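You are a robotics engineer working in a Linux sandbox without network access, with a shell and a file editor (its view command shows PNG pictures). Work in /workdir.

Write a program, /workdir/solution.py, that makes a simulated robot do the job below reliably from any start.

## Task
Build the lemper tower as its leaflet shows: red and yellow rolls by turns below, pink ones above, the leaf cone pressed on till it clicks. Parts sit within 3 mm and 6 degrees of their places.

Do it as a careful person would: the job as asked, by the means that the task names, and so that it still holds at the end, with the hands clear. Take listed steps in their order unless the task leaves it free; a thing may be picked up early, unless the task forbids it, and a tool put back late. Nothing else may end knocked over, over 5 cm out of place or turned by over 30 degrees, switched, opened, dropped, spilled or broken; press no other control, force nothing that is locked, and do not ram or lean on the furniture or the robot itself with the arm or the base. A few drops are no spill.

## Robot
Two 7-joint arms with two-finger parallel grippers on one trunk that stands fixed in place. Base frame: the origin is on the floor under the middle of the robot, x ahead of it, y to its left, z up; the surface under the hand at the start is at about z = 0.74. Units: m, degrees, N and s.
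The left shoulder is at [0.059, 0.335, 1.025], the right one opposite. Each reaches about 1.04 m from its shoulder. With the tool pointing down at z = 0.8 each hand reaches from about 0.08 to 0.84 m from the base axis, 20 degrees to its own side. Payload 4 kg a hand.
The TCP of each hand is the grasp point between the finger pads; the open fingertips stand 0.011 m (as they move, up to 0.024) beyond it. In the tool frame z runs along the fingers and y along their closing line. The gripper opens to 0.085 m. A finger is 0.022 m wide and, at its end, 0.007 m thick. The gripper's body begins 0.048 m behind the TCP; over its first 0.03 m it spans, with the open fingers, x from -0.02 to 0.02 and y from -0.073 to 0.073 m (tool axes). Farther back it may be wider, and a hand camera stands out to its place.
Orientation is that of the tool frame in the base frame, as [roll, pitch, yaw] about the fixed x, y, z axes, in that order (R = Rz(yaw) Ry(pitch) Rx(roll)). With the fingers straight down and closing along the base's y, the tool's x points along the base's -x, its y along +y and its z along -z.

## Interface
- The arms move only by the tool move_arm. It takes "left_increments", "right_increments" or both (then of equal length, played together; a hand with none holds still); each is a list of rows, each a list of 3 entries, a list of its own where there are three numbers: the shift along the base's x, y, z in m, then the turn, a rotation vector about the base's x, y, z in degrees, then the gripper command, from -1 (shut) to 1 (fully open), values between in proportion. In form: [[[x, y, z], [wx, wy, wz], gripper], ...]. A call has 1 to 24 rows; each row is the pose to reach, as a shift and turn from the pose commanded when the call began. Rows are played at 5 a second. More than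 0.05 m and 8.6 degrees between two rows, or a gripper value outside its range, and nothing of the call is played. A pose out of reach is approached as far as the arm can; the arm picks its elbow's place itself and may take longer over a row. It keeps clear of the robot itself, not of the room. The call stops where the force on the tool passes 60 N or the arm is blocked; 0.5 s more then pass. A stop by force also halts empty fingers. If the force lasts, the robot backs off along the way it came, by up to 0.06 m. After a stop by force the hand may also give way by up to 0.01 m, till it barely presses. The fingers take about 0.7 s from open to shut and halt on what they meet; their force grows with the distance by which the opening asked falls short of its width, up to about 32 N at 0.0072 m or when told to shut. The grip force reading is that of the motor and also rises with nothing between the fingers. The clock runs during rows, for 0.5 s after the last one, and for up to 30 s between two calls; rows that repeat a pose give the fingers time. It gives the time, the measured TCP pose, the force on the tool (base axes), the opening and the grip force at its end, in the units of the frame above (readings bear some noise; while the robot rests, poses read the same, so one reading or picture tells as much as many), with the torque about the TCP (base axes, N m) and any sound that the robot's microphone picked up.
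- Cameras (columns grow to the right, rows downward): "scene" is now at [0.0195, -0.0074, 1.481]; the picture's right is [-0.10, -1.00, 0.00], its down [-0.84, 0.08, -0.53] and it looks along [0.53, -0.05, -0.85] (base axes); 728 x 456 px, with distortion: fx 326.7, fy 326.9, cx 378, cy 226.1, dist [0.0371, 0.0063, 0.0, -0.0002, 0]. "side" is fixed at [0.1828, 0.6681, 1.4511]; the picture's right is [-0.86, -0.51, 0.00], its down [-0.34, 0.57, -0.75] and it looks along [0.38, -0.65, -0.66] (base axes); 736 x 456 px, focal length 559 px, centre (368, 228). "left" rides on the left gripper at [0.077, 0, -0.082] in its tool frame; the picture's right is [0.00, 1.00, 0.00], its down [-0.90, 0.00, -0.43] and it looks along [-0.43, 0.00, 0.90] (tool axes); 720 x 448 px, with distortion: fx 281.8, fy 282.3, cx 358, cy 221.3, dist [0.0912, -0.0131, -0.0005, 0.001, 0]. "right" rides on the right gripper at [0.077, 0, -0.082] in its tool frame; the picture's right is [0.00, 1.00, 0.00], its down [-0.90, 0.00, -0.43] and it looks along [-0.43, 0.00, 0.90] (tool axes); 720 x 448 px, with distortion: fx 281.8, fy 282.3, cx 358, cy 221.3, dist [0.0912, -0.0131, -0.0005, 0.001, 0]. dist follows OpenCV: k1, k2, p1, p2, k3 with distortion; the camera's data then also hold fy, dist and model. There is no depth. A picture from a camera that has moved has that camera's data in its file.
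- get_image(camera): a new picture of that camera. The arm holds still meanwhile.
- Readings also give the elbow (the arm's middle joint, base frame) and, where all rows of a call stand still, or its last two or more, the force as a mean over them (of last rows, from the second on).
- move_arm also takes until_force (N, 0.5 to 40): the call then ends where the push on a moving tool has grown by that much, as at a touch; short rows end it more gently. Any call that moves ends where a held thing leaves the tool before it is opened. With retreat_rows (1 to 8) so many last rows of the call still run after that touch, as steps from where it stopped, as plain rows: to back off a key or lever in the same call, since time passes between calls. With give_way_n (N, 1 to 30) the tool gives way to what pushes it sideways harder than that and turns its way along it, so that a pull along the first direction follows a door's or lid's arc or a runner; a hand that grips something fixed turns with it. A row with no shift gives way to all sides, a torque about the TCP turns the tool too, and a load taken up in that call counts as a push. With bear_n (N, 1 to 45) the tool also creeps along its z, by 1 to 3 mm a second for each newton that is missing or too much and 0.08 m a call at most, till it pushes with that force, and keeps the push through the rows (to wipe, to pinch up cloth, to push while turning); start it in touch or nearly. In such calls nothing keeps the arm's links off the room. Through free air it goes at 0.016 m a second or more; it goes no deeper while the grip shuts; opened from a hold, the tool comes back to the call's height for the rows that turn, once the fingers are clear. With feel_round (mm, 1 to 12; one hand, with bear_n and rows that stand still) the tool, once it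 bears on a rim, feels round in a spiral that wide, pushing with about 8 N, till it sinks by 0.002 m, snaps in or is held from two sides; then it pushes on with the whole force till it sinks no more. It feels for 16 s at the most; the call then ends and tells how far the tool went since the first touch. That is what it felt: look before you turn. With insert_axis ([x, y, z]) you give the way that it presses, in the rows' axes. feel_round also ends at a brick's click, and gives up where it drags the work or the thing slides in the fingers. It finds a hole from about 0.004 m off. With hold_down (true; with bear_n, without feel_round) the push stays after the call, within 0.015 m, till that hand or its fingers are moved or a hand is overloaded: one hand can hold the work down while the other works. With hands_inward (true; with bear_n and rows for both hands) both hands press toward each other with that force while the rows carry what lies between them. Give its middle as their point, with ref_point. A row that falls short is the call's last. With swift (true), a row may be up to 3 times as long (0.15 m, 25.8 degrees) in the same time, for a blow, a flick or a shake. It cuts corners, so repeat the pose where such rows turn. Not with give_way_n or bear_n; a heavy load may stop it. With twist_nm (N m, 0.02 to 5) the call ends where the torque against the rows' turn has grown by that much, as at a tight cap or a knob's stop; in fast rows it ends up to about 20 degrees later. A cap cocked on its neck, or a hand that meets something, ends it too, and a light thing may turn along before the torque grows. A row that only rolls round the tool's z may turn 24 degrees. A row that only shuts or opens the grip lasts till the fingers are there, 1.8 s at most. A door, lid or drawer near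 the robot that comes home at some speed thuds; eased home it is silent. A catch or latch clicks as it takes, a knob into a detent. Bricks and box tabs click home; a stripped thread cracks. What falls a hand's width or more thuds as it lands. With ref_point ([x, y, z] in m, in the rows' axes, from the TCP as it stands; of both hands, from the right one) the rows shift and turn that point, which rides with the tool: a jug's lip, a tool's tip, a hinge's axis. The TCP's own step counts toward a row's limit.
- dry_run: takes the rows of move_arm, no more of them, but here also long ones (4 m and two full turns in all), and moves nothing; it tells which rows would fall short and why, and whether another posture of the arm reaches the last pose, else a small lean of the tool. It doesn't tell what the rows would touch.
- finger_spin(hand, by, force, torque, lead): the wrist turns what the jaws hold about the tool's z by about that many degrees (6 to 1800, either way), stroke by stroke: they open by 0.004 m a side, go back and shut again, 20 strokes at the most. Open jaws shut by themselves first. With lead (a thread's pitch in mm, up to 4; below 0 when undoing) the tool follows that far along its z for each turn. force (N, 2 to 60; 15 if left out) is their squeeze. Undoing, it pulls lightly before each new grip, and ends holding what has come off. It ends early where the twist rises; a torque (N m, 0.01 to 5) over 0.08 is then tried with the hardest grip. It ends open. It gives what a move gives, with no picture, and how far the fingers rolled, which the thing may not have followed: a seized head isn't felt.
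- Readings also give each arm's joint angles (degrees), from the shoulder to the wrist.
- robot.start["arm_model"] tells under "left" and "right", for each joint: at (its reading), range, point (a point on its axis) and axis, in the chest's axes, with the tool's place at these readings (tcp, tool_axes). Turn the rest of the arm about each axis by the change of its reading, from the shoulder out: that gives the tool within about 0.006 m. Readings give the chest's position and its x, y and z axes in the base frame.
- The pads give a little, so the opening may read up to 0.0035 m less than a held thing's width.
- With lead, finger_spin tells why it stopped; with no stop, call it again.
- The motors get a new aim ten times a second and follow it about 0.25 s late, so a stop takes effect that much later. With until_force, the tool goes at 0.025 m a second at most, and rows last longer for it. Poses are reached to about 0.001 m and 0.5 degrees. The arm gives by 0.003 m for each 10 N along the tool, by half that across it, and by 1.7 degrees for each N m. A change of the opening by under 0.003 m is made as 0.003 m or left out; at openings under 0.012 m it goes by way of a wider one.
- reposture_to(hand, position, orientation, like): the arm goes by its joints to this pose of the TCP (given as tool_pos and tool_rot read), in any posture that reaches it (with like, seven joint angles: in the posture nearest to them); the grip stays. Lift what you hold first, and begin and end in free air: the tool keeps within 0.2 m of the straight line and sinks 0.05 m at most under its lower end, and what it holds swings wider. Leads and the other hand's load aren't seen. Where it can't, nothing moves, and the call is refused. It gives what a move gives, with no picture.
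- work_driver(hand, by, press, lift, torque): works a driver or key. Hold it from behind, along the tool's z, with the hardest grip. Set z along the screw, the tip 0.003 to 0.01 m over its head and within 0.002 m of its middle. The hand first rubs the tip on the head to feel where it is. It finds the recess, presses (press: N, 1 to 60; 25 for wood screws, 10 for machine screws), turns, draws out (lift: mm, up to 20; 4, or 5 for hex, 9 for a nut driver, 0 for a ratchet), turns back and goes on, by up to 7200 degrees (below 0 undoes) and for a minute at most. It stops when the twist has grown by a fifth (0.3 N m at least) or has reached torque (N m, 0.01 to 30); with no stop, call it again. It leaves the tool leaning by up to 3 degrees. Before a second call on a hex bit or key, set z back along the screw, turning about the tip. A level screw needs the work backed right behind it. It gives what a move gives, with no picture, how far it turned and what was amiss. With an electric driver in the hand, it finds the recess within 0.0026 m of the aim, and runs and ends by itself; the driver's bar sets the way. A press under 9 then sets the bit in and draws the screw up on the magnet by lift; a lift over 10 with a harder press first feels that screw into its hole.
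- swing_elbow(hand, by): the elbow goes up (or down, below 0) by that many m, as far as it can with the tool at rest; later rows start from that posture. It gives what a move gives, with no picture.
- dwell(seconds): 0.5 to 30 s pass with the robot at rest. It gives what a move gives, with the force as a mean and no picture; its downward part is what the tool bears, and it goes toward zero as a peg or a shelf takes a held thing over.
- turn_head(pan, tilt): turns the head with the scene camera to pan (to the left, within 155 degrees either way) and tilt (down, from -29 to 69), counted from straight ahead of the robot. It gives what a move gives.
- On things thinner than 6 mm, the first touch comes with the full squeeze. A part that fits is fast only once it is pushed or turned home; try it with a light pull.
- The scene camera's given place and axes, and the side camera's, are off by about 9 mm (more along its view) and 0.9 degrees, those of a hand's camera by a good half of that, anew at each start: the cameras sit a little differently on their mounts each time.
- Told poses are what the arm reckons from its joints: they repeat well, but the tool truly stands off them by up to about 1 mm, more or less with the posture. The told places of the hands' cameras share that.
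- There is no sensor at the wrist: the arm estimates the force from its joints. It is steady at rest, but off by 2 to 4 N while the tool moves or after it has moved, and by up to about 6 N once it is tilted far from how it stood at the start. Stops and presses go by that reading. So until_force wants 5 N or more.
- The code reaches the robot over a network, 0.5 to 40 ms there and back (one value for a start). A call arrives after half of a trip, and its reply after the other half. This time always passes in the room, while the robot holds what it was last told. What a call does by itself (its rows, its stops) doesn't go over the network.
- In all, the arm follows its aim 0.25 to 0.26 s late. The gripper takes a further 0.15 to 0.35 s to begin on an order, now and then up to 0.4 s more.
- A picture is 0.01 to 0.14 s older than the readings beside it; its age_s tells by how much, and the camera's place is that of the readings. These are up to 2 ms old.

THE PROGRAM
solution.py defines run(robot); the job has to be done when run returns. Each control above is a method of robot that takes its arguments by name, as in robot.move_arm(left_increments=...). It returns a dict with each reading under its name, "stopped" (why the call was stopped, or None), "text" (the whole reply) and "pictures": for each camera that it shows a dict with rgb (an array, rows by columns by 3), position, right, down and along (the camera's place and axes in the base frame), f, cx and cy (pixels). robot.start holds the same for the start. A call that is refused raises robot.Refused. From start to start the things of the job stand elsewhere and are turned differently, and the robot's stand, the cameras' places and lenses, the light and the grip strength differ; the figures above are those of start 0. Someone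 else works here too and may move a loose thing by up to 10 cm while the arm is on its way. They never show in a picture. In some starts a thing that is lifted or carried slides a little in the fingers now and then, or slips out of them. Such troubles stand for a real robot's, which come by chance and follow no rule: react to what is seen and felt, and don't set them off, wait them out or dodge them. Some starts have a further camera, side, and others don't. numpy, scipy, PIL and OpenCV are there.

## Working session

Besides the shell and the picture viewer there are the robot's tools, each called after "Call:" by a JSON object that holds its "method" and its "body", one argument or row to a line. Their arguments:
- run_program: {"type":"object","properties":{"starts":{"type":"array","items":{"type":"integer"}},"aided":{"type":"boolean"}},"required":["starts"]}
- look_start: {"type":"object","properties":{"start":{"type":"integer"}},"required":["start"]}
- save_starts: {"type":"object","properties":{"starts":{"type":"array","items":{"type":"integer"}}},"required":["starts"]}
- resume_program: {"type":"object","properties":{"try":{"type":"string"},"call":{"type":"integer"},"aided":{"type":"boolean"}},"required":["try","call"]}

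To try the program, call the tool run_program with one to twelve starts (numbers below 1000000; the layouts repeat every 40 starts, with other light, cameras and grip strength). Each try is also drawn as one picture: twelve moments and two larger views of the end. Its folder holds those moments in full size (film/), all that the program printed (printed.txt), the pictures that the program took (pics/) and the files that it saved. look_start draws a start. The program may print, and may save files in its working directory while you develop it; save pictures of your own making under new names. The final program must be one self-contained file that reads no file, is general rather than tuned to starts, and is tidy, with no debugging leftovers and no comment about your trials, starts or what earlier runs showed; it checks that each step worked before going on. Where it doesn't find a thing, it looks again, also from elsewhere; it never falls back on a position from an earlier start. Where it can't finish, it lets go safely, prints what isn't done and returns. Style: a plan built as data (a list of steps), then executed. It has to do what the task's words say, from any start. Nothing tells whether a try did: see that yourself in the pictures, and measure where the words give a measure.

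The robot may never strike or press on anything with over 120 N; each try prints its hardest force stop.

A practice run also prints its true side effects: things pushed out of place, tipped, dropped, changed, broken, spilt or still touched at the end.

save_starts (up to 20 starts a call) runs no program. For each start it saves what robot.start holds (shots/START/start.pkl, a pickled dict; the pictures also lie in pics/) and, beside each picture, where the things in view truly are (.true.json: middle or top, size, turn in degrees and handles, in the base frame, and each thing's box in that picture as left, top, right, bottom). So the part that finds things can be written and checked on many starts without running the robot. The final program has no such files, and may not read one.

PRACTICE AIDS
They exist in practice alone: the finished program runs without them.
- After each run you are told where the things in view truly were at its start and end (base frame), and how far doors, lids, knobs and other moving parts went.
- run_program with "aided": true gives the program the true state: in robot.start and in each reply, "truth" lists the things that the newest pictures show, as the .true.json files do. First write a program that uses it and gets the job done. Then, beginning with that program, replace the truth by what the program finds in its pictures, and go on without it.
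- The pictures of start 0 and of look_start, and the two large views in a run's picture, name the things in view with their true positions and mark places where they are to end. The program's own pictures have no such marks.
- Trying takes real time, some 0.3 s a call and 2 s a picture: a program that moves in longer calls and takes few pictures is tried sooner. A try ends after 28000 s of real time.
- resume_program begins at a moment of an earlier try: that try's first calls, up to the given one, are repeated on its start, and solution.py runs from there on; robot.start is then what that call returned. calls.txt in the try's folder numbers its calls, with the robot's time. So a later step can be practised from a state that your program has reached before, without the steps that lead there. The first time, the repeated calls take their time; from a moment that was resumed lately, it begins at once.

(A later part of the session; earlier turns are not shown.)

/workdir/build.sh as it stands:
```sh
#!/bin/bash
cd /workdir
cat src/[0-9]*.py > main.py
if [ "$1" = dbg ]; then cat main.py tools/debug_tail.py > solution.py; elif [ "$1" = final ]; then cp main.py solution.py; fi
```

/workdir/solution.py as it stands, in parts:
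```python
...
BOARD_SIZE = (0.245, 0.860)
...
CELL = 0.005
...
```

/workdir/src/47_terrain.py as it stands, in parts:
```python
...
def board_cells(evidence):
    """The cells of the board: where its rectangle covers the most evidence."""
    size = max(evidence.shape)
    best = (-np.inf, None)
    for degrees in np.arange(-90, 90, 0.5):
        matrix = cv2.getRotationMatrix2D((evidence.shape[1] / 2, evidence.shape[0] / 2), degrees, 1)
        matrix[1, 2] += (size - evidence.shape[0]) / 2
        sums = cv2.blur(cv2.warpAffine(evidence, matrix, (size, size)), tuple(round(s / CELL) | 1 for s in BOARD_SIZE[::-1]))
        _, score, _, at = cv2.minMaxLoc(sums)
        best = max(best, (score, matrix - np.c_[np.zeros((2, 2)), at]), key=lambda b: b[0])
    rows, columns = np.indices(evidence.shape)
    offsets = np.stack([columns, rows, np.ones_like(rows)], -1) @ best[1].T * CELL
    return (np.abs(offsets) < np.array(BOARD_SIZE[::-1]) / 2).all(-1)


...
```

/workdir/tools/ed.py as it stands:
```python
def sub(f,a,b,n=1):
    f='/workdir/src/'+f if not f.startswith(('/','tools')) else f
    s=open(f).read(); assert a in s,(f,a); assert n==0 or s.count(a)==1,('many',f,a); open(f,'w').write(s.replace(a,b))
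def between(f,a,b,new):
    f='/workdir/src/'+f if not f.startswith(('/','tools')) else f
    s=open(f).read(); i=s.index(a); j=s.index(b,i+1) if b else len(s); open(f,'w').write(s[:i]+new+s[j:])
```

```bash
cd /workdir && python3 - <<'E'
import sys
sys.path.insert(0,'tools')
from ed import sub
sub('47_terrain.py',"""    size = max(evidence.shape)
    best = (-np.inf, None)
""","""    size, window = max(evidence.shape), tuple(round(s / CELL) | 1 for s in BOARD_SIZE[::-1])
    best = (-np.inf, None)
""")
sub('47_terrain.py',"""        sums = cv2.blur(cv2.warpAffine(evidence, matrix, (size, size)), tuple(round(s / CELL) | 1 for s in BOARD_SIZE[::-1]))
""","""        sums = cv2.blur(cv2.warpAffine(evidence, matrix, (size, size)), window)
""")
E
./build.sh final && python3 -m py_compile solution.py && awk 'length>120{print FILENAME": "FNR": "length}' solution.py; sed -n 1440,2013p solution.py
```

```text
# ------------------------------------------------------------------- seeing and getting about

SURVEY = ((0.42, 0.02, 15), (0.39, 0.30, 22), (0.50, 0.50, 90), (0.62, 0.33, 180), (0.55, 0.30, 270))
SURVEY_Z = 1.05
PARKING = (0.36, 0.68, 1.10)


def level(place):
    """The pose set flat on the board."""
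    return pose((*place[:2, 3], BOARD_Z)) @ turn(Z, heading(place[:3, 0]))


class Workplace:
    """The arms, the working one first, and what their cameras have shown of the table and the parts."""

    def __init__(self, robot):
        self.arms = [Arm(robot, "left"), Arm(robot, "right")]
        shapes = (Base(), Tier(), Roll(RED), Roll(YELLOW), Roll(PINK), Cone(), Spacer())
        self.shapes = {shape.name: shape for shape in shapes}
        self.things, self.lost, self.terrain = [], [], None

    def named(self, name):
        return [thing for thing in self.things if thing.shape.name == name]

    def without(self, *things):
        return [thing for thing in self.things if thing not in things]

    def riders(self, tray):
        """The things that sit on the tray, and those that sit on them."""
        return [rider for thing in self.things if thing.on is tray for rider in (thing, *self.riders(thing))]

    def movable(self):
        return [thing for thing in self.without(*self.named("base")) if thing.on is None]

    def neighbours(self, things, reach):
        """The loose things that come about that near to the middle of one of these."""
        return [other for other in self.movable()
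                if any(0 < np.linalg.norm(other.middle - thing.middle) < reach + other.shape.size for thing in things)]

    def missing(self, shape):
        return shape.count - len(self.named(shape.name))

    def forget(self, thing):
        gone = [thing, *self.riders(thing)]
        self.things, self.lost = self.without(*gone), self.lost + gone

    def use(self, arm):
        """Makes this the working arm, with the other one out of its way."""
        if arm is not self.arms[0]:
            self.park(self.arms[0])
            self.arms.reverse()

    def park(self, arm):
        parking = arm.upright(PARKING, 150)
        if distance(arm.aim, parking) > 0.02:
            self.travel(arm, parking)

    def travel(self, arm, target):
        """Takes the empty hand to the pose."""
        obstacles = Obstacles(self.terrain, self.things)
        hand = hand_body(*sorted((arm.grip, round(arm.opening, 3))))
        route = obstacles.approach(arm, target, hand)
        if route and route.hub is not None:
            if arm.aim[2, 3] < 1.02 or arm.aim[0, 3] > 0.56:
                ways = (obstacles.route(arm, arm.joints, arm.aim, hub, hand)
                        for hub in sorted(arm.hubs(), key=lambda hub: swing(hub, arm.aim)))
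                arm.go(next((way.waypoints for way in ways if way), [raised(backed(arm.aim, 0.04), 1.02)]))
            arm.reposture(route.hub)
            route = obstacles.route(arm, arm.joints, arm.aim, target, hand)
        if route is None:
            raise Trouble(f"the {arm.side} hand has no way to {np.round(target[:3, 3], 2)}")
        arm.go(route.waypoints)

    def viewpoints(self, arm, point, away):
        """Poses round the point from which the hand's camera can look at it, in the order of their yaws."""
        obstacles, poses = Obstacles(self.terrain, self.things), []
        bearing = heading(point - arm.kinematics.shoulder)
        for k, yaw in enumerate(range(30, 331, 30)):
            for pitch in np.roll((0, 15, -12), k):
                tool = gaze_at(point, bearing + yaw * arm.outward, pitch, away)
                if arm.kinematics.ease(tool) < 4 and obstacles.gap(tool, hand_body(OPEN, OPEN)) > 0.025:
                    poses.append(tool)
                    break
        return poses

    def tour(self, arm, poses):
        """The views from those of the poses that the hand can get to."""
        self.use(arm)
        arm.grip, views = OPEN, []
        rolls = [abs(arm.kinematics.best_posture(tool)[6] - arm.joints[6]) for tool in poses]
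        for target in poses[::-1] if rolls[-1:] < rolls[:1] else poses:
            try:
                self.travel(arm, target)
                views.append(arm.look())
            except Trouble as trouble:
                print(f"A view is left out: {trouble}.")
        return views

    def examine(self, point, away, count, arms=None):
        """Views of the point from so many sides, by the first arm that can take them."""
        choices = [(arm, self.viewpoints(arm, point, away)) for arm in arms or self.arms]
        arm, poses = max(choices, key=lambda choice: min(len(choice[1]), 6))
        picks = np.unique((np.linspace(0, 1, 2 * count + 1)[1::2] * len(poses)).astype(int))
        return self.tour(arm, [poses[k] for k in picks] if poses else [])

    def calibrate(self, arm, views):
        """Learns from the base's fences how the hand's camera sits on its mount; returns the views taken."""
        shape = self.shapes["base"]
        views = sorted(views, key=lambda v: abs(v.on_level(v.centre, BOARD_Z)[0, 1]))
        for _ in range(len(views)):
            for base in search(shape, [views.pop(0)], [], 1, EVEN_FLOOR):
                base.pose = level(base.pose)
                self.things = [base]
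                close = self.examine(base.pose[:3, 3] + shape.floor * Z, 0.29, 5, [arm])
                if len(close) < 3:
                    continue
                base.pose, _ = fit([base], close, (0.02, 0.02, 0.001, 0.3, 0.3, 5),
                                   reaches=(14, 11, 8, 6, 4, 3, 2, 2, 1.5, 1.5), camera=arm.camera)
                if min(fit([base], [v], (0.001,) * 3 + (0.2,) * 3, reaches=(2,))[1] for v in close) > 0.55:
                    arm.calibrated = True
                    return close
                arm.camera.mount = np.eye(4)
                views.insert(0, close[-1])
        raise Trouble(f"the {arm.side} hand's camera has not found the base")

    def survey(self):
        """Looks the whole table over with both hands."""
        views = []
        self.park(self.arms[1])
        for arm in list(self.arms):
            own = self.tour(arm, [arm.upright((x, y, SURVEY_Z), yaw) for x, y, yaw in SURVEY])
            views += own
            if not arm.calibrated:
                self.terrain = Terrain(views)
                views += self.calibrate(arm, own)
        self.terrain = Terrain(views)
        self.review(views, self.shapes.values())
        self.terrain.measure(views, self.things)

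    def floor(self):
        """The height at which a part may lie in each cell of the grid."""
        floor = np.where(self.terrain.area, self.terrain.support, np.nan)
        for tray in self.named("base") + self.named("upper tier"):
            floor[footprints([tray], 0)] = tray.pose[2, 3] + tray.shape.floor + 0.002
        return floor

    def review(self, views, shapes=()):
        """Forgets the loose things that the views show to be gone, and seeks them and these shapes."""
        shapes = set(shapes)
        for thing in [t for t in self.things if views and t.on is None and not self.riders(t)]:
            others = self.without(thing)
            shown, worth = best_views(thing.shape, thing.pose, views, others, 3)
            if worth > 0.6 and agreement(thing.shape, thing.pose, shown, others)[0] < 0.42:
                self.forget(thing)
                shapes.add(thing.shape)
        for shape in self.shapes.values():
            if shape in shapes and self.missing(shape) and views:
                self.things += [Thing(shape, self.terrain.rested(shape, thing.pose))
                                for thing in search(shape, views, self.things, self.missing(shape), self.floor())]
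        self.lost = [thing for thing in self.lost if self.missing(thing.shape)]

    def remeasure(self, things, views):
        """Makes the poses of loose things more exact, where the views show them well."""
        for thing in things:
            place, merit = refine(thing.shape, thing.pose, views, self.without(thing), (0.004, 0.004, 0.001, 2, 2, 4))
            if merit > 0.6 and not self.riders(thing):
                thing.pose = self.terrain.rested(thing.shape, place)

    def seek(self, shape, guesses):
        """Looks for a missing part: round the place where it was, at the guessed poses, and then everywhere."""
        missing = self.missing(shape)
        for lost in [thing for thing in self.lost if thing.shape is shape][:1]:
            self.lost.remove(lost)
            views = self.examine(np.r_[lost.middle[:2], 0.79], 0.32, 3)
            self.review(views, [shape, *(thing.shape for thing in self.lost)])
            if guesses and self.missing(shape) >= missing:
                place, merit = max((refine(shape, guess, views, self.things) for guess in guesses), key=lambda f: f[1])
                self.things += [Thing(shape, place)] * (merit > shape.sure)
        if self.missing(shape) >= missing > 0:
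            self.survey()
        if self.missing(shape) >= missing > 0:
            raise Trouble(f"the {shape.name} is not to be seen")

    def carry_along(self, tray, place):
        """Gives a tray a new pose, and with it all that sits on it."""
        change = place @ inverse(tray.pose)
        for thing in (tray, *self.riders(tray)):
            thing.pose = change @ thing.pose

    def follow_tray(self, tray, views, least=0.45):
        """Brings the tower's pose up to date from one of its trays; false if that is not seen where it was."""
        base = tray.on or tray
        self.carry_along(base, level(base.pose))
        rolls = [thing for thing in self.things if thing.on is tray and thing.shape.soft]
        place, share = fit([tray, *rolls], views, (0.004, 0.004, 0.001, 0.3, 0.3, 3), others=self.things)
        if share > 0.45:
            self.carry_along(tray, tray.pose @ turn(Z, heading((inverse(tray.pose) @ place)[:3, 0])))
            self.carry_along(base, place @ inverse(tray.pose) @ base.pose)
        return share > least

    def relocate(self, tray, views):
        """Like follow_tray, for a tower that has been pushed aside; it is first sought by its colours."""
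        base, rolls = tray.on or tray, [thing for thing in self.riders(tray) if thing.shape.soft]
        nudges, best = square_grid(0.018, 0.003), (0, np.eye(4))
        for shift, yaw in product(square_grid(0.108, 0.036), (0, -6, 6, -12, 12)):
            change = shifted(turned(base.pose, Z, yaw), shift) @ inverse(base.pose)
            moved = [Thing(thing.shape, change @ thing.pose) for thing in (tray, *rolls)]
            scores = sum(agreement(thing.shape, thing.pose, views[:2], [], nudges) for thing in moved)
            best = max(best, (scores.max(), shifted(change, nudges[np.argmax(scores)])), key=lambda b: b[0])
        before = base.pose
        self.carry_along(base, best[1] @ before)
        if self.follow_tray(tray, views):
            return True
        self.carry_along(base, before)
        return False


# ---------------------------------------------------------------------------------- building

Step = namedtuple("Step", "part tray place rise covers", defaults=[False])
Load = namedtuple("Load", "thing move origin inside")
LIFT, ENTRY, MOST_SLIDE = 0.03, 0.012, 0.008
MOST_OFFSET, MOST_TILT = 0.0025, 3.5
MOST_TROUBLES, MOST_MOVES = 10, 120


def make_plan():
    """The leaflet's steps.

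    place is the part's pose on its tray, and rise how far above that it starts down. A part that
    covers the rolls below it goes on only after these have been measured once more.
    """
    base, tier = Base(), Tier()
    pole, deck, sleeve = base.post[1], base.floor + Spacer.length, tier.post[1]
    return [*(Step("red roll", "base", base.seat(k), LIFT) for k in (1, 3, 5)),
            *(Step("yellow roll", "base", base.seat(k), LIFT) for k in (0, 2, 4)),
            Step("spacer", "base", pose((base.floor + Spacer.length / 2) * Z), pole - base.floor + ENTRY),
            Step("upper tier", "base", pose(deck * Z), pole - deck + ENTRY, covers=True),
            *(Step("pink roll", "upper tier", tier.seat(k), LIFT) for k in (0, 1, 2)),
            Step("cone", "upper tier", pose(sleeve * Z), pole - deck - sleeve + ENTRY, covers=True)]


def misfit(shape, place, goal):
    """How far a thing is from its goal, as a share of what is allowed."""
    offset = np.linalg.norm((place[:3, 3] - goal[:3, 3]) * (1, 1, 0.7))
    askew = min(angle(place[:3, 2], (goal @ twin)[:3, 2]) for twin in shape.twins[:2])
    if shape.round:
        return max(offset / MOST_OFFSET, askew / shape.leeway)
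    return max(offset / MOST_OFFSET, askew / MOST_TILT, min(swing(place, goal @ t) for t in shape.twins) / shape.leeway)


def has_clicked(arm):
    return "snap" in arm.heard or "click" in arm.heard


class Builder(Workplace):
    """Carries out the steps of the plan."""

    def __init__(self, robot, plan):
        super().__init__(robot)
        self.plan, self.failed, self.doubted, self.staged, self.load = plan, [], [], [], None
        self.clicked, self.inspected, self.trusted = False, True, True

    def tray(self, step):
        return next(iter(self.named(step.tray)), None)

    def goal(self, step):
        return self.tray(step).pose @ step.place

    def seated(self, thing, step):
        """Whether the thing is the step's part in its place; for the cone, the click is the proof.

        A part that can still be set right has to keep a margin; one that is built in need not.
        """
        if thing.shape.name != step.part or self.tray(step) is None:
            return False
        allowed = 4 * self.clicked if step.part == "cone" else 2.3 if self.riders(thing) else 1.5 if self.clicked else 1
        return misfit(thing.shape, thing.pose, self.goal(step)) < allowed

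    def done(self, step):
        return any(self.seated(thing, step) for thing in self.things)

    def settle(self):
        """Notes which things sit in their places; the others are loose."""
        def worth(place):
            return place[0, 0] / 2 + sum(
                thing.shape.name == step.part and misfit(thing.shape, thing.pose, place @ step.place) < 1
                for step, thing in product(self.plan, self.things) if step.tray == "base")

        for base in self.named("base"):
            if not self.riders(base):
                base.pose = max((level(base.pose) @ twin for twin in base.shape.twins), key=worth)
        for thing in self.things:
            thing.on = next((self.tray(step) for step in self.plan if self.seated(thing, step)), None)

    def loose(self, name):
        return [thing for thing in self.named(name) if thing.on is None]

    def on_pole(self, name):
        """The poses that the part may have if it has fallen onto the pole."""
        shape = self.shapes[name]
        return [self.goal(step) @ turn(Z, yaw) for step in self.plan if step.part == name and self.tray(step)
                for yaw in ([] if shape.soft else [0] if shape.round else range(0, 120, 8))]

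    def choose(self, things, step):
        """The best first move for one of the things toward the step's goal, or toward a free spot."""
        for patient in (False, True):
            choices = []
            for thing in things:
                planner = Planner(self.arms, self.terrain, thing, self.without(thing))
                for move in planner.moves(self.goal(step) if step else None, patient, self.staged):
                    tried = any(arm is move.arm and distance(tool, move.pick.tool) < 0.003
                                and swing(tool, move.pick.tool) < 5 for arm, tool in self.failed)
                    if not tried and planner.works(move, step.rise if move.final else LIFT):
                        choices.append((thing, move))
                        break
            if choices:
                return min(choices, key=lambda choice: choice[1].cost)
        return None

    def next_move(self, step):
        """A thing and its move: the step's part, or something that is in that part's way."""
        shape, parts = self.shapes[step.part], self.loose(step.part)
        strays = [thing for thing in self.movable()
                  if Obstacles(None, [thing]).gap(self.goal(step), load_body(shape)) < 0.001]
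        return (self.choose([thing for thing in strays if thing in parts] if strays else parts, step)
                or self.choose(strays or self.neighbours(parts, 0.07), None))

    def advance(self, step):
        """Does the next thing that brings the step nearer to being done."""
        wanted = [thing.shape.name for thing in self.lost]
        wanted += [step.tray] * (self.tray(step) is None) + [step.part] * (not self.loose(step.part))
        if wanted:
            return self.seek(self.shapes[wanted[0]], self.on_pole(wanted[0]))
        choice = self.next_move(step)
        if choice is None:
            self.failed = []
            for thing in self.loose(step.part):
                self.forget(thing)
            raise Trouble(f"there is no way to bring the {step.part} to its place")
        thing, move = choice
        if move.final and step.covers and not (self.inspected and move.arm is self.arms[0]):
            return self.inspect([move.arm])
        if self.pick(thing, move):
            self.deliver(step if move.final else None)

    def pick(self, thing, move):
        """Takes the thing; false if a last look shows that the move has to be planned anew."""
        arm, grip, shape, planned = move.arm, move.grip, thing.shape, thing.pose
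        self.use(arm)
        self.failed.append((arm, move.pick.tool))
        views, known = [], list(self.things)
        if obliqueness(move.pick.tool) > 40:
            views = self.tour(arm, sorted(self.viewpoints(arm, thing.middle, 0.2),
                                          key=lambda tool: swing(tool, move.pick.tool))[:1])
        arm.grip = grip.opening
        self.travel(arm, backed(move.pick.tool, STANDOFF))
        views.append(arm.look())
        place, merit = recognise(shape, planned, views, self.without(thing), (0.006, 0.006, 0.002, 3, 3, 10))
        if merit < (LIKELY if any(distance(planned, earlier) < 0.006 for earlier in self.doubted) else shape.sure):
            self.doubted.append(planned)
            self.forget(thing)
            return False
        thing.pose = self.terrain.rested(shape, place)
        self.review(views)
        self.remeasure(self.neighbours([thing], 0.045), views)
        self.settle()
        target = thing.pose @ inverse(planned) @ move.pick.tool
        gap = Obstacles(self.terrain, self.without(thing)).gap(target, hand_body(grip.width, grip.opening))
        if thing.on or known != self.things:
            self.failed.pop()
            return False
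        if gap < LEAST_GAP / 2 or distance(target, move.pick.tool) > 0.008 or swing(target, move.pick.tool) > 12:
            return False
        arm.go([backed(target, 0.035)])
        if not arm.feel(target, 5) and distance(arm.tool, target) > 0.004:
            raise Trouble(f"the fingers met something on their way to the {shape.name}")
        self.load = Load(thing, move, arm.aim, inverse(grip.tool))
        arm.grasp(grip.width, shape.soft)
        if not arm.holds():
            raise Trouble(f"the fingers did not get hold of the {shape.name}")
        return True

    def watch(self, step=None):
        """Sees how the load sits in the fingers, and where the step's tray stands; returns how far it has slid."""
        arm, (thing, _, _, before) = self.arms[0], self.load
        if not arm.holds():
            raise Trouble(f"the {thing.shape.name} has slipped out of the fingers")
        view = arm.look()
        inside = in_hand(thing.shape, before, view)
        if inside is None:
            raise Trouble(f"the {thing.shape.name} is not seen in the hand")
        self.load, thing.pose = self.load._replace(inside=inside), arm.tool @ inside
        if step and not isinstance(thing.shape, Tray) and not self.follow_tray(self.tray(step), [view], 0.37):
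            self.inspected = self.trusted = False
            raise Trouble(f"the {step.tray} is not where it was")
        return distance(before, inside)

    def way_to(self, end, rise):
        """The loaded hand's waypoints to rise above a pose of the tool, or None."""
        arm, (thing, move, _, inside) = self.arms[0], self.load
        planner = Planner([arm], self.terrain, thing, self.without(thing))
        route = planner.carry(arm, arm.joints, arm.aim, end, move.grip, inside, rise, MOST_STRAIN + 4)
        return route and route.waypoints

    def line_up(self, step):
        """Brings the load above its place, on the step's tray or on a free spot; returns the tool's goal."""
        arm, (thing, move, _, _) = self.arms[0], self.load
        rise = step.rise if step else LIFT
        put = inverse(self.tray(step).pose) @ move.put.place if step else move.put.place

        def target():
            return (self.tray(step).pose @ put if step else put) @ inverse(self.load.inside)

        for _ in range(4):
            waypoints = self.way_to(target(), rise)
            if not waypoints:
                raise Trouble(f"there is no way to carry the {thing.shape.name} as it is held")
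            for leg in (waypoints[:-1], waypoints[-1:]):
                arm.go(leg, step=0.03)
                self.watch(step)
                entry = shifted(target(), rise * Z)
                if distance(entry, waypoints[-1]) > 0.005 or swing(entry, waypoints[-1]) > 6:
                    break
            else:
                arm.go([entry])
                return target()
        raise Trouble(f"the {thing.shape.name} does not stay still in the fingers")

    def deliver(self, step):
        """Takes the load to the step's place, or without a step to its move's free spot."""
        arm, thing = self.arms[0], self.load.thing
        arm.go([shifted(arm.aim, LIFT * Z)], step=0.015)
        if self.watch() > MOST_SLIDE:
            raise Trouble(f"the {thing.shape.name} has slid in the fingers")
        target = self.line_up(step)
        if step and not thing.shape.soft:
            self.thread(arm, target, step)
        elif not arm.feel(shifted(target, -0.002 * Z), 5) and distance(arm.tool, target) > 0.007:
            raise Trouble(f"the {thing.shape.name} met something on its way down")
        self.release(upward=bool(step) and step.part == "cone")
        self.inspected, self.failed, self.staged = False, [], [] if step else [*self.staged, thing.pose]
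        self.check(thing, step)

    def thread(self, arm, target, step):
        """Slides the held part down the pole till it sits; the cone is pressed on till it clicks."""
        def above():
            return arm.tool[2, 3] - target[2, 3]

        arm.heard = ""
        for _ in range(3):
            arm.feel(shifted(arm.aim, (target[2, 3] - arm.aim[2, 3] - 0.003) * Z), 8)
            if above() < step.rise - ENTRY - 0.006:
                break
            arm.press(8, 4, feel_round=5)
        if above() > step.rise - ENTRY - 0.006:
            raise Trouble(f"the {step.part} does not find the pole")
        if step.part == "cone":
            for force in (10, 14, 18, 22, 26, 30):
                if not has_clicked(arm) and above() > -0.005:
                    arm.press(force, 6)
            self.clicked = has_clicked(arm)
        elif above() > 0.004:
            raise Trouble(f"the {step.part} does not go down the pole")
        elif not self.load.thing.shape.round:
            self.true_up(self.goal(step))

    def true_up(self, goal):
        """Turns the held tray on the pole till its pockets stand as they should."""
        arm, thing = self.arms[0], self.load.thing
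        for _ in range(3):
            self.watch()
            error = wrap(heading(goal[:3, 0]) - heading(thing.pose[:3, 0]), thing.shape.period)
            if abs(error) < 1:
                break
            arm.go([turned(arm.aim, Z, error, thing.pose[:3, 3])])

    def release(self, upward=False):
        """Lets the load go and draws the fingers back; upward, they first rise clear of what lies under them."""
        arm, (thing, move, _, inside) = self.arms[0], self.load
        thing.pose, self.load = arm.tool @ inside, None
        arm.set_grip(move.grip.opening)
        if upward:
            arm.play([shifted(arm.aim, LIFT * Z)] * 3)
        arm.move([backed(arm.aim, STANDOFF)], step=0.025)

    def check(self, thing, step):
        """Measures where a thing that was let go has come to rest."""
        shape = thing.shape
        if step and step.part == "cone":
            if not self.clicked:
                raise Trouble("the cone has not clicked")
            return
        for second_look in (False, True):
            views = self.examine(thing.middle, 0.2, 2) if second_look else [self.arms[0].look()]
            if step and not isinstance(shape, Tray):
                self.follow_tray(self.tray(step), views)
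            place, merit = recognise(shape, thing.pose, views, self.without(thing), (0.004, 0.004, 0.002, 4, 4, 6))
            if step and abs(place[2, 3] - self.goal(step)[2, 3]) < 0.004:
                place[2, 3] = self.goal(step)[2, 3]
            if merit > shape.sure and (not step or misfit(shape, place, self.goal(step)) < 0.8):
                break
        thing.pose = self.terrain.rested(shape, place)
        if merit < shape.sure:
            self.forget(thing)
        if merit < shape.sure or step and not self.seated(thing, step):
            raise Trouble(f"the {shape.name} does not lie where it was put")

    def inspect(self, arms=None):
        """Measures the top tray of the tower, and the rolls on it, afresh."""
        self.trusted = True
        tray = next(iter([tier for tier in self.named("upper tier") if tier.on] + self.named("base")), None)
        if tray is None:
            raise Trouble("the tower is not to be seen")
        views = self.examine(tray.pose[:3, 3] + 0.03 * Z, 0.27, 3, arms)
        if not (self.follow_tray(tray, views) or self.relocate(tray, views)):
            self.forget(tray)
            raise Trouble(f"the {tray.shape.name} is not where it was")
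        for roll in [thing for thing in self.things if thing.on is tray and thing.shape.soft]:
            roll.pose, merit = refine(roll.shape, roll.pose, views, self.without(roll), (0.004, 0.004, 0.004, 8, 8, 5))
            if merit < LIKELY:
                self.forget(roll)
        self.review(views)
        self.inspected = True

    def put_back(self):
        """Lowers the load onto the place that it was taken from."""
        arm, origin = self.arms[0], self.load.origin
        for _ in range(3):
            if arm.holds() and (np.linalg.norm(arm.aim[:2, 3] - origin[:2, 3]) > 0.005 or swing(arm.aim, origin) > 5):
                arm.move(self.way_to(origin, LIFT) or [raised(arm.aim, 1.0), raised(origin, 1.0)], step=0.03)
        if arm.holds():
            slid = (arm.aim @ self.load.inside)[2, 3] - (arm.aim @ inverse(self.load.move.grip.tool))[2, 3]
            arm.feel(shifted(arm.aim, (origin[2, 3] - arm.aim[2, 3] - min(slid, 0)) * Z), 5)

    def recover(self):
        """After trouble, leaves the hand empty and clear; what it held is then looked for anew."""
        arm = self.arms[0]
        if self.load:
            thing = self.load.thing
            self.put_back()
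            self.release()
            self.forget(thing)
        elif arm.aim[2, 3] < 0.95:
            arm.move([backed(arm.aim, 0.04)], step=0.025)

    def attempt(self, action, *arguments):
        """Whether the action went through without trouble."""
        try:
            action(*arguments)
        except (Trouble, self.arms[0].robot.Refused, np.linalg.LinAlgError) as trouble:
            print(f"Trouble: {trouble}.")
            return False
        return True

    def build(self):
        troubles, step = 0, None
        for _ in range(MOST_MOVES):
            self.settle()
            previous, step = step, next((step for step in self.plan if not self.done(step)), None)
            troubles *= step is previous
            if troubles >= MOST_TROUBLES or self.inspected and (self.clicked or step is None):
                break
            if not (self.attempt(self.advance, step) if step and self.trusted and not self.clicked
                    else self.attempt(self.inspect)):
                troubles += 1
                self.attempt(self.recover)
        self.attempt(self.park, self.arms[0])
        undone = [f"{step.part} on the {step.tray}" for step in self.plan if not self.done(step)]
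        print(f"Not done: {', '.join(undone)}." if undone else "The tower is built.")


def run(robot):
    Builder(robot, make_plan()).build()
```

Call:
{"method": "run_program", "body": {
  "starts": [120,121,122,123,124,125]
}}

```text
start 120: the program ran to its end; ended at 941 s after 525 calls; force stops 0; side effects: none; picture: runs/044_start120/film.png
truly, at the start (base frame, m): tower base middle [0.472, -0.09, 0.816], turned -92.0 degrees; bamboo spacer middle [0.39, -0.504, 0.778], turned 103.0 degrees; upper tier middle [0.517, -0.326, 0.773], turned 83.0 degrees; red party roll middle [0.395, 0.097, 0.766], turned -89.0 degrees; yellow party roll middle [0.316, 0.194, 0.759], turned -25.0 degrees; red party roll middle [0.502, 0.262, 0.766], turned 44.0 degrees; yellow party roll middle [0.578, 0.323, 0.766], turned 170.0 degrees; red party roll middle [0.563, 0.177, 0.766], turned -96.0 degrees; yellow party roll middle [0.477, 0.095, 0.766], turned -90.0 degrees; pink party roll middle [0.369, 0.274, 0.766], turned 29.0 degrees; pink party roll middle [0.48, 0.18, 0.766], turned -96.0 degrees; pink party roll middle [0.56, 0.092, 0.766], turned -90.0 degrees; leaf cone middle [0.559, -0.486, 0.762], turned -28.0 degrees; tower parts board middle [0.472, -0.09, 0.744], turned -92.0 degrees; tower leaflet middle [0.761, 0.064, 0.873], turned -97.0 degrees
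truly, at the end (base frame, m): tower base middle [0.472, -0.09, 0.816], turned -92.0 degrees; bamboo spacer middle [0.471, -0.091, 0.79], turned -144.0 degrees; upper tier middle [0.472, -0.09, 0.843], turned 28.0 degrees; red party roll middle [0.511, -0.027, 0.778], turned -32.0 degrees; yellow party roll middle [0.433, -0.154, 0.777], turned 148.0 degrees; red party roll middle [0.507, -0.155, 0.778], turned 28.0 degrees; yellow party roll middle [0.436, -0.024, 0.778], turned -152.0 degrees; red party roll middle [0.397, -0.088, 0.778], turned 88.0 degrees; yellow party roll middle [0.546, -0.092, 0.778], turned -92.0 degrees; pink party roll middle [0.522, -0.092, 0.843], turned 87.0 degrees; pink party roll middle [0.446, -0.132, 0.843], turned -32.0 degrees; pink party roll middle [0.447, -0.045, 0.843], turned 28.0 degrees; leaf cone middle [0.472, -0.09, 0.905], turned -74.0 degrees; sieve disc middle [0.595, -0.635, 0.75], turned -90.0 degrees
Trouble: the fingers did not get hold of the red roll.
The tower is built.

start 121: the program ran to its end; ended at 706 s after 371 calls; force stops 0; side effects: none; picture: runs/044_start121/film.png
truly, at the start (base frame, m): tower base middle [0.453, 0.111, 0.816], turned -91.0 degrees; bamboo spacer middle [0.601, -0.313, 0.752], turned 87.0 degrees; upper tier middle [0.448, -0.129, 0.773], turned -91.0 degrees; red party roll middle [0.347, 0.28, 0.766], turned -61.0 degrees; yellow party roll middle [0.337, 0.373, 0.766], turned 123.0 degrees; red party roll middle [0.459, 0.466, 0.766], turned -89.0 degrees; yellow party roll middle [0.545, 0.5, 0.766], turned -84.0 degrees; red party roll middle [0.553, 0.375, 0.766], turned -128.0 degrees; yellow party roll middle [0.456, 0.296, 0.766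], turned -89.0 degrees; pink party roll middle [0.356, 0.518, 0.766], turned -46.0 degrees; pink party roll middle [0.435, 0.377, 0.766], turned 54.0 degrees; pink party roll middle [0.549, 0.286, 0.766], turned 17.0 degrees; leaf cone middle [0.474, -0.268, 0.762], turned 165.0 degrees; tower parts board middle [0.453, 0.111, 0.744], turned -91.0 degrees; tower leaflet middle [0.716, 0.29, 0.873], turned -94.0 degrees
truly, at the end (base frame, m): tower base middle [0.453, 0.111, 0.816], turned -91.0 degrees; bamboo spacer middle [0.453, 0.111, 0.79], turned 66.0 degrees; upper tier middle [0.452, 0.111, 0.843], turned 29.0 degrees; red party roll middle [0.49, 0.174, 0.778], turned -31.0 degrees; yellow party roll middle [0.415, 0.048, 0.778], turned -31.0 degrees; red party roll middle [0.489, 0.046, 0.778], turned -151.0 degrees; yellow party roll middle [0.416, 0.176, 0.778], turned 28.0 degrees; red party roll middle [0.378, 0.112, 0.778], turned 89.0 degrees; yellow party roll middle [0.528, 0.11, 0.778], turned -92.0 degrees; pink party roll middle [0.426, 0.068, 0.843], turned 148.0 degrees; pink party roll middle [0.503, 0.11, 0.843], turned 88.0 degrees; pink party roll middle [0.429, 0.153, 0.843], turned 29.0 degrees; leaf cone middle [0.453, 0.111, 0.905], turned 76.0 degrees
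The tower is built.

start 122: the program ran to its end; ended at 678 s after 381 calls; force stops 0; side effects: none; picture: runs/044_start122/film.png
truly, at the start (base frame, m): tower base middle [0.511, -0.064, 0.816], turned -89.0 degrees; bamboo spacer middle [0.4, -0.448, 0.778], turned -129.0 degrees; upper tier middle [0.516, -0.304, 0.773], turned -89.0 degrees; red party roll middle [0.44, 0.121, 0.766], turned -3.0 degrees; yellow party roll middle [0.385, 0.208, 0.766], turned -173.0 degrees; red party roll middle [0.537, 0.336, 0.766], turned -4.0 degrees; yellow party roll middle [0.615, 0.328, 0.766], turned 14.0 degrees; red party roll middle [0.608, 0.201, 0.766], turned -48.0 degrees; yellow party roll middle [0.507, 0.121, 0.766], turned -87.0 degrees; pink party roll middle [0.399, 0.344, 0.766], turned 121.0 degrees; pink party roll middle [0.505, 0.206, 0.766], turned -93.0 degrees; pink party roll middle [0.59, 0.123, 0.766], turned -87.0 degrees; leaf cone middle [0.63, -0.483, 0.762], turned -21.0 degrees; tower parts board middle [0.511, -0.064, 0.744], turned -89.0 degrees
truly, at the end (base frame, m): tower base middle [0.511, -0.064, 0.816], turned -89.0 degrees; bamboo spacer middle [0.51, -0.064, 0.79], turned -161.0 degrees; upper tier middle [0.51, -0.063, 0.843], turned 151.0 degrees; red party roll middle [0.549, -0.127, 0.778], turned 31.0 degrees; yellow party roll middle [0.473, 0.001, 0.778], turned 31.0 degrees; red party roll middle [0.436, -0.066, 0.778], turned -89.0 degrees; yellow party roll middle [0.474, -0.129, 0.778], turned -29.0 degrees; red party roll middle [0.546, 0.001, 0.778], turned -29.0 degrees; yellow party roll middle [0.585, -0.062, 0.778], turned -89.0 degrees; pink party roll middle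 [0.486, -0.108, 0.843], turned -29.0 degrees; pink party roll middle [0.485, -0.021, 0.843], turned -149.0 degrees; pink party roll middle [0.56, -0.063, 0.843], turned -89.0 degrees; leaf cone middle [0.511, -0.064, 0.905], turned 106.0 degrees
Trouble: the right arm was stopped: stopped in row 12 (right hand): the held thing left the tool; the commanded pose is now the measured one.
The tower is built.

start 123: the program ran to its end; ended at 863 s after 480 calls; force stops 0; side effects: none; picture: runs/044_start123/film.png
truly, at the start (base frame, m): tower base middle [0.477, -0.104, 0.816], turned -176.0 degrees; bamboo spacer middle [0.458, -0.5, 0.778], turned -165.0 degrees; upper tier middle [0.468, -0.34, 0.773], turned -89.0 degrees; red party roll middle [0.332, 0.066, 0.764], turned -87.0 degrees; yellow party roll middle [0.343, 0.172, 0.766], turned -173.0 degrees; red party roll middle [0.409, 0.276, 0.766], turned -79.0 degrees; yellow party roll middle [0.489, 0.323, 0.766], turned 36.0 degrees; red party roll middle [0.572, 0.266, 0.766], turned 83.0 degrees; yellow party roll middle [0.464, 0.085, 0.766], turned -87.0 degrees; pink party roll middle [0.275, 0.29, 0.757], turned -161.0 degrees; pink party roll middle [0.443, 0.165, 0.766], turned 120.0 degrees; pink party roll middle [0.576, 0.1, 0.766], turned 158.0 degrees; leaf cone middle [0.561, -0.518, 0.762], turned -39.0 degrees; tower parts board middle [0.466, -0.1, 0.744], turned -89.0 degrees; tower leaflet middle [0.768, 0.08, 0.873], turned -93.0 degrees
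truly, at the end (base frame, m): tower base middle [0.477, -0.103, 0.816], turned -176.0 degrees; bamboo spacer middle [0.477, -0.103, 0.79], turned 82.0 degrees; upper tier middle [0.477, -0.103, 0.843], turned 4.0 degrees; red party roll middle [0.411, -0.071, 0.778], turned 64.0 degrees; yellow party roll middle [0.416, -0.144, 0.778], turned -56.0 degrees; red party roll middle [0.538, -0.062, 0.778], turned -57.0 degrees; yellow party roll middle [0.472, -0.029, 0.778], turned -177.0 degrees; red party roll middle [0.482, -0.177, 0.778], turned 4.0 degrees; yellow party roll middle [0.544, -0.136, 0.778], turned -117.0 degrees; pink party roll middle [0.436, -0.131, 0.843], turned 122.0 degrees; pink party roll middle [0.522, -0.126, 0.843], turned 65.0 degrees; pink party roll middle [0.473, -0.052, 0.843], turned -175.0 degrees; leaf cone middle [0.477, -0.103, 0.905], turned 49.0 degrees; sieve disc middle [0.595, -0.635, 0.75], turned -90.0 degrees
Trouble: the yellow roll has slipped out of the fingers.
The tower is built.

start 124: the program ran to its end; ended at 802 s after 441 calls; force stops 0; side effects: none; picture: runs/044_start124/film.png
truly, at the start (base frame, m): tower base middle [0.623, 0.053, 0.816], turned -90.0 degrees; bamboo spacer middle [0.527, -0.413, 0.752], turned -2.0 degrees; upper tier middle [0.621, -0.187, 0.773], turned -90.0 degrees; red party roll middle [0.541, 0.239, 0.766], turned -87.0 degrees; yellow party roll middle [0.491, 0.345, 0.764], turned 99.0 degrees; red party roll middle [0.625, 0.408, 0.766], turned -88.0 degrees; yellow party roll middle [0.682, 0.462, 0.766], turned 95.0 degrees; red party roll middle [0.708, 0.323, 0.766], turned -94.0 degrees; yellow party roll middle [0.624, 0.238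, 0.766], turned -88.0 degrees; pink party roll middle [0.544, 0.476, 0.766], turned 71.0 degrees; pink party roll middle [0.592, 0.311, 0.766], turned 21.0 degrees; pink party roll middle [0.707, 0.238, 0.766], turned -88.0 degrees; leaf cone middle [0.663, -0.387, 0.759], turned -29.0 degrees; tower parts board middle [0.623, 0.053, 0.744], turned -90.0 degrees
truly, at the end (base frame, m): tower base middle [0.643, 0.089, 0.816], turned -90.0 degrees; bamboo spacer middle [0.644, 0.089, 0.79], turned 143.0 degrees; upper tier middle [0.643, 0.089, 0.843], turned 149.0 degrees; red party roll middle [0.569, 0.09, 0.778], turned 89.0 degrees; yellow party roll middle [0.606, 0.155, 0.778], turned -150.0 degrees; red party roll middle [0.68, 0.025, 0.778], turned -151.0 degrees; yellow party roll middle [0.718, 0.089, 0.778], turned 89.0 degrees; red party roll middle [0.681, 0.154, 0.778], turned -31.0 degrees; yellow party roll middle [0.606, 0.026, 0.778], turned -31.0 degrees; pink party roll middle [0.619, 0.132, 0.843], turned 30.0 degrees; pink party roll middle [0.694, 0.088, 0.843], turned 89.0 degrees; pink party roll middle [0.618, 0.046, 0.843], turned 149.0 degrees; leaf cone middle [0.643, 0.089, 0.905], turned -135.0 degrees
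Trouble: the left arm was stopped: stopped in row 6 (left hand): the held thing left the tool; the commanded pose is now the measured one.
The tower is built.

start 125: the program ran to its end; ended at 760 s after 419 calls; force stops 0; side effects: none; picture: runs/044_start125/film.png
truly, at the start (base frame, m): tower base middle [0.575, 0.101, 0.816], turned -89.0 degrees; bamboo spacer middle [0.426, -0.334, 0.752], turned 99.0 degrees; upper tier middle [0.58, -0.139, 0.773], turned -89.0 degrees; red party roll middle [0.463, 0.292, 0.766], turned -26.0 degrees; yellow party roll middle [0.487, 0.369, 0.766], turned -93.0 degrees; red party roll middle [0.592, 0.51, 0.766], turned -123.0 degrees; yellow party roll middle [0.687, 0.517, 0.766], turned 5.0 degrees; red party roll middle [0.654, 0.386, 0.766], turned 74.0 degrees; yellow party roll middle [0.571, 0.286, 0.766], turned -87.0 degrees; pink party roll middle [0.435, 0.548, 0.757], turned -92.0 degrees; pink party roll middle [0.57, 0.371, 0.766], turned -93.0 degrees; pink party roll middle [0.655, 0.278, 0.766], turned 59.0 degrees; leaf cone middle [0.688, -0.282, 0.762], turned -58.0 degrees; tower parts board middle [0.575, 0.101, 0.744], turned -89.0 degrees
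truly, at the end (base frame, m): tower base middle [0.574, 0.101, 0.816], turned -89.0 degrees; bamboo spacer middle [0.574, 0.1, 0.79], turned -146.0 degrees; upper tier middle [0.574, 0.1, 0.843], turned -89.0 degrees; red party roll middle [0.61, 0.165, 0.778], turned -29.0 degrees; yellow party roll middle [0.535, 0.165, 0.778], turned 31.0 degrees; red party roll middle [0.613, 0.037, 0.778], turned -149.0 degrees; yellow party roll middle [0.538, 0.035, 0.778], turned -29.0 degrees; red party roll middle [0.5, 0.099, 0.778], turned -89.0 degrees; yellow party roll middle [0.649, 0.102, 0.778], turned -89.0 degrees; pink party roll middle [0.549, 0.056, 0.843], turned -31.0 degrees; pink party roll middle [0.624, 0.1, 0.843], turned -90.0 degrees; pink party roll middle [0.549, 0.142, 0.843], turned 31.0 degrees; leaf cone middle [0.574, 0.101, 0.905], turned -71.0 degrees
Trouble: the left arm was stopped: stopped in row 5 (left hand): the held thing left the tool; the commanded pose is now the measured one.
The tower is built.
```

```bash
cd /workdir; ls runs/044_start122 runs/044_start122/film; cat runs/044_start122/printed.txt; cmp main.py solution.py && echo final
```

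```text
runs/044_start122:
calls.txt
film
film.png
pics
printed.txt
solution.py

runs/044_start122/film:
00_0s.png
01_32s.png
02_64s.png
03_96s.png
04_159s.png
05_201s.png
06_241s.png
07_302s.png
08_380s.png
09_470s.png
10_579s.png
11_678s.png
Trouble: the right arm was stopped: stopped in row 12 (right hand): the held thing left the tool; the commanded pose is now the measured one.
The tower is built.
final
```

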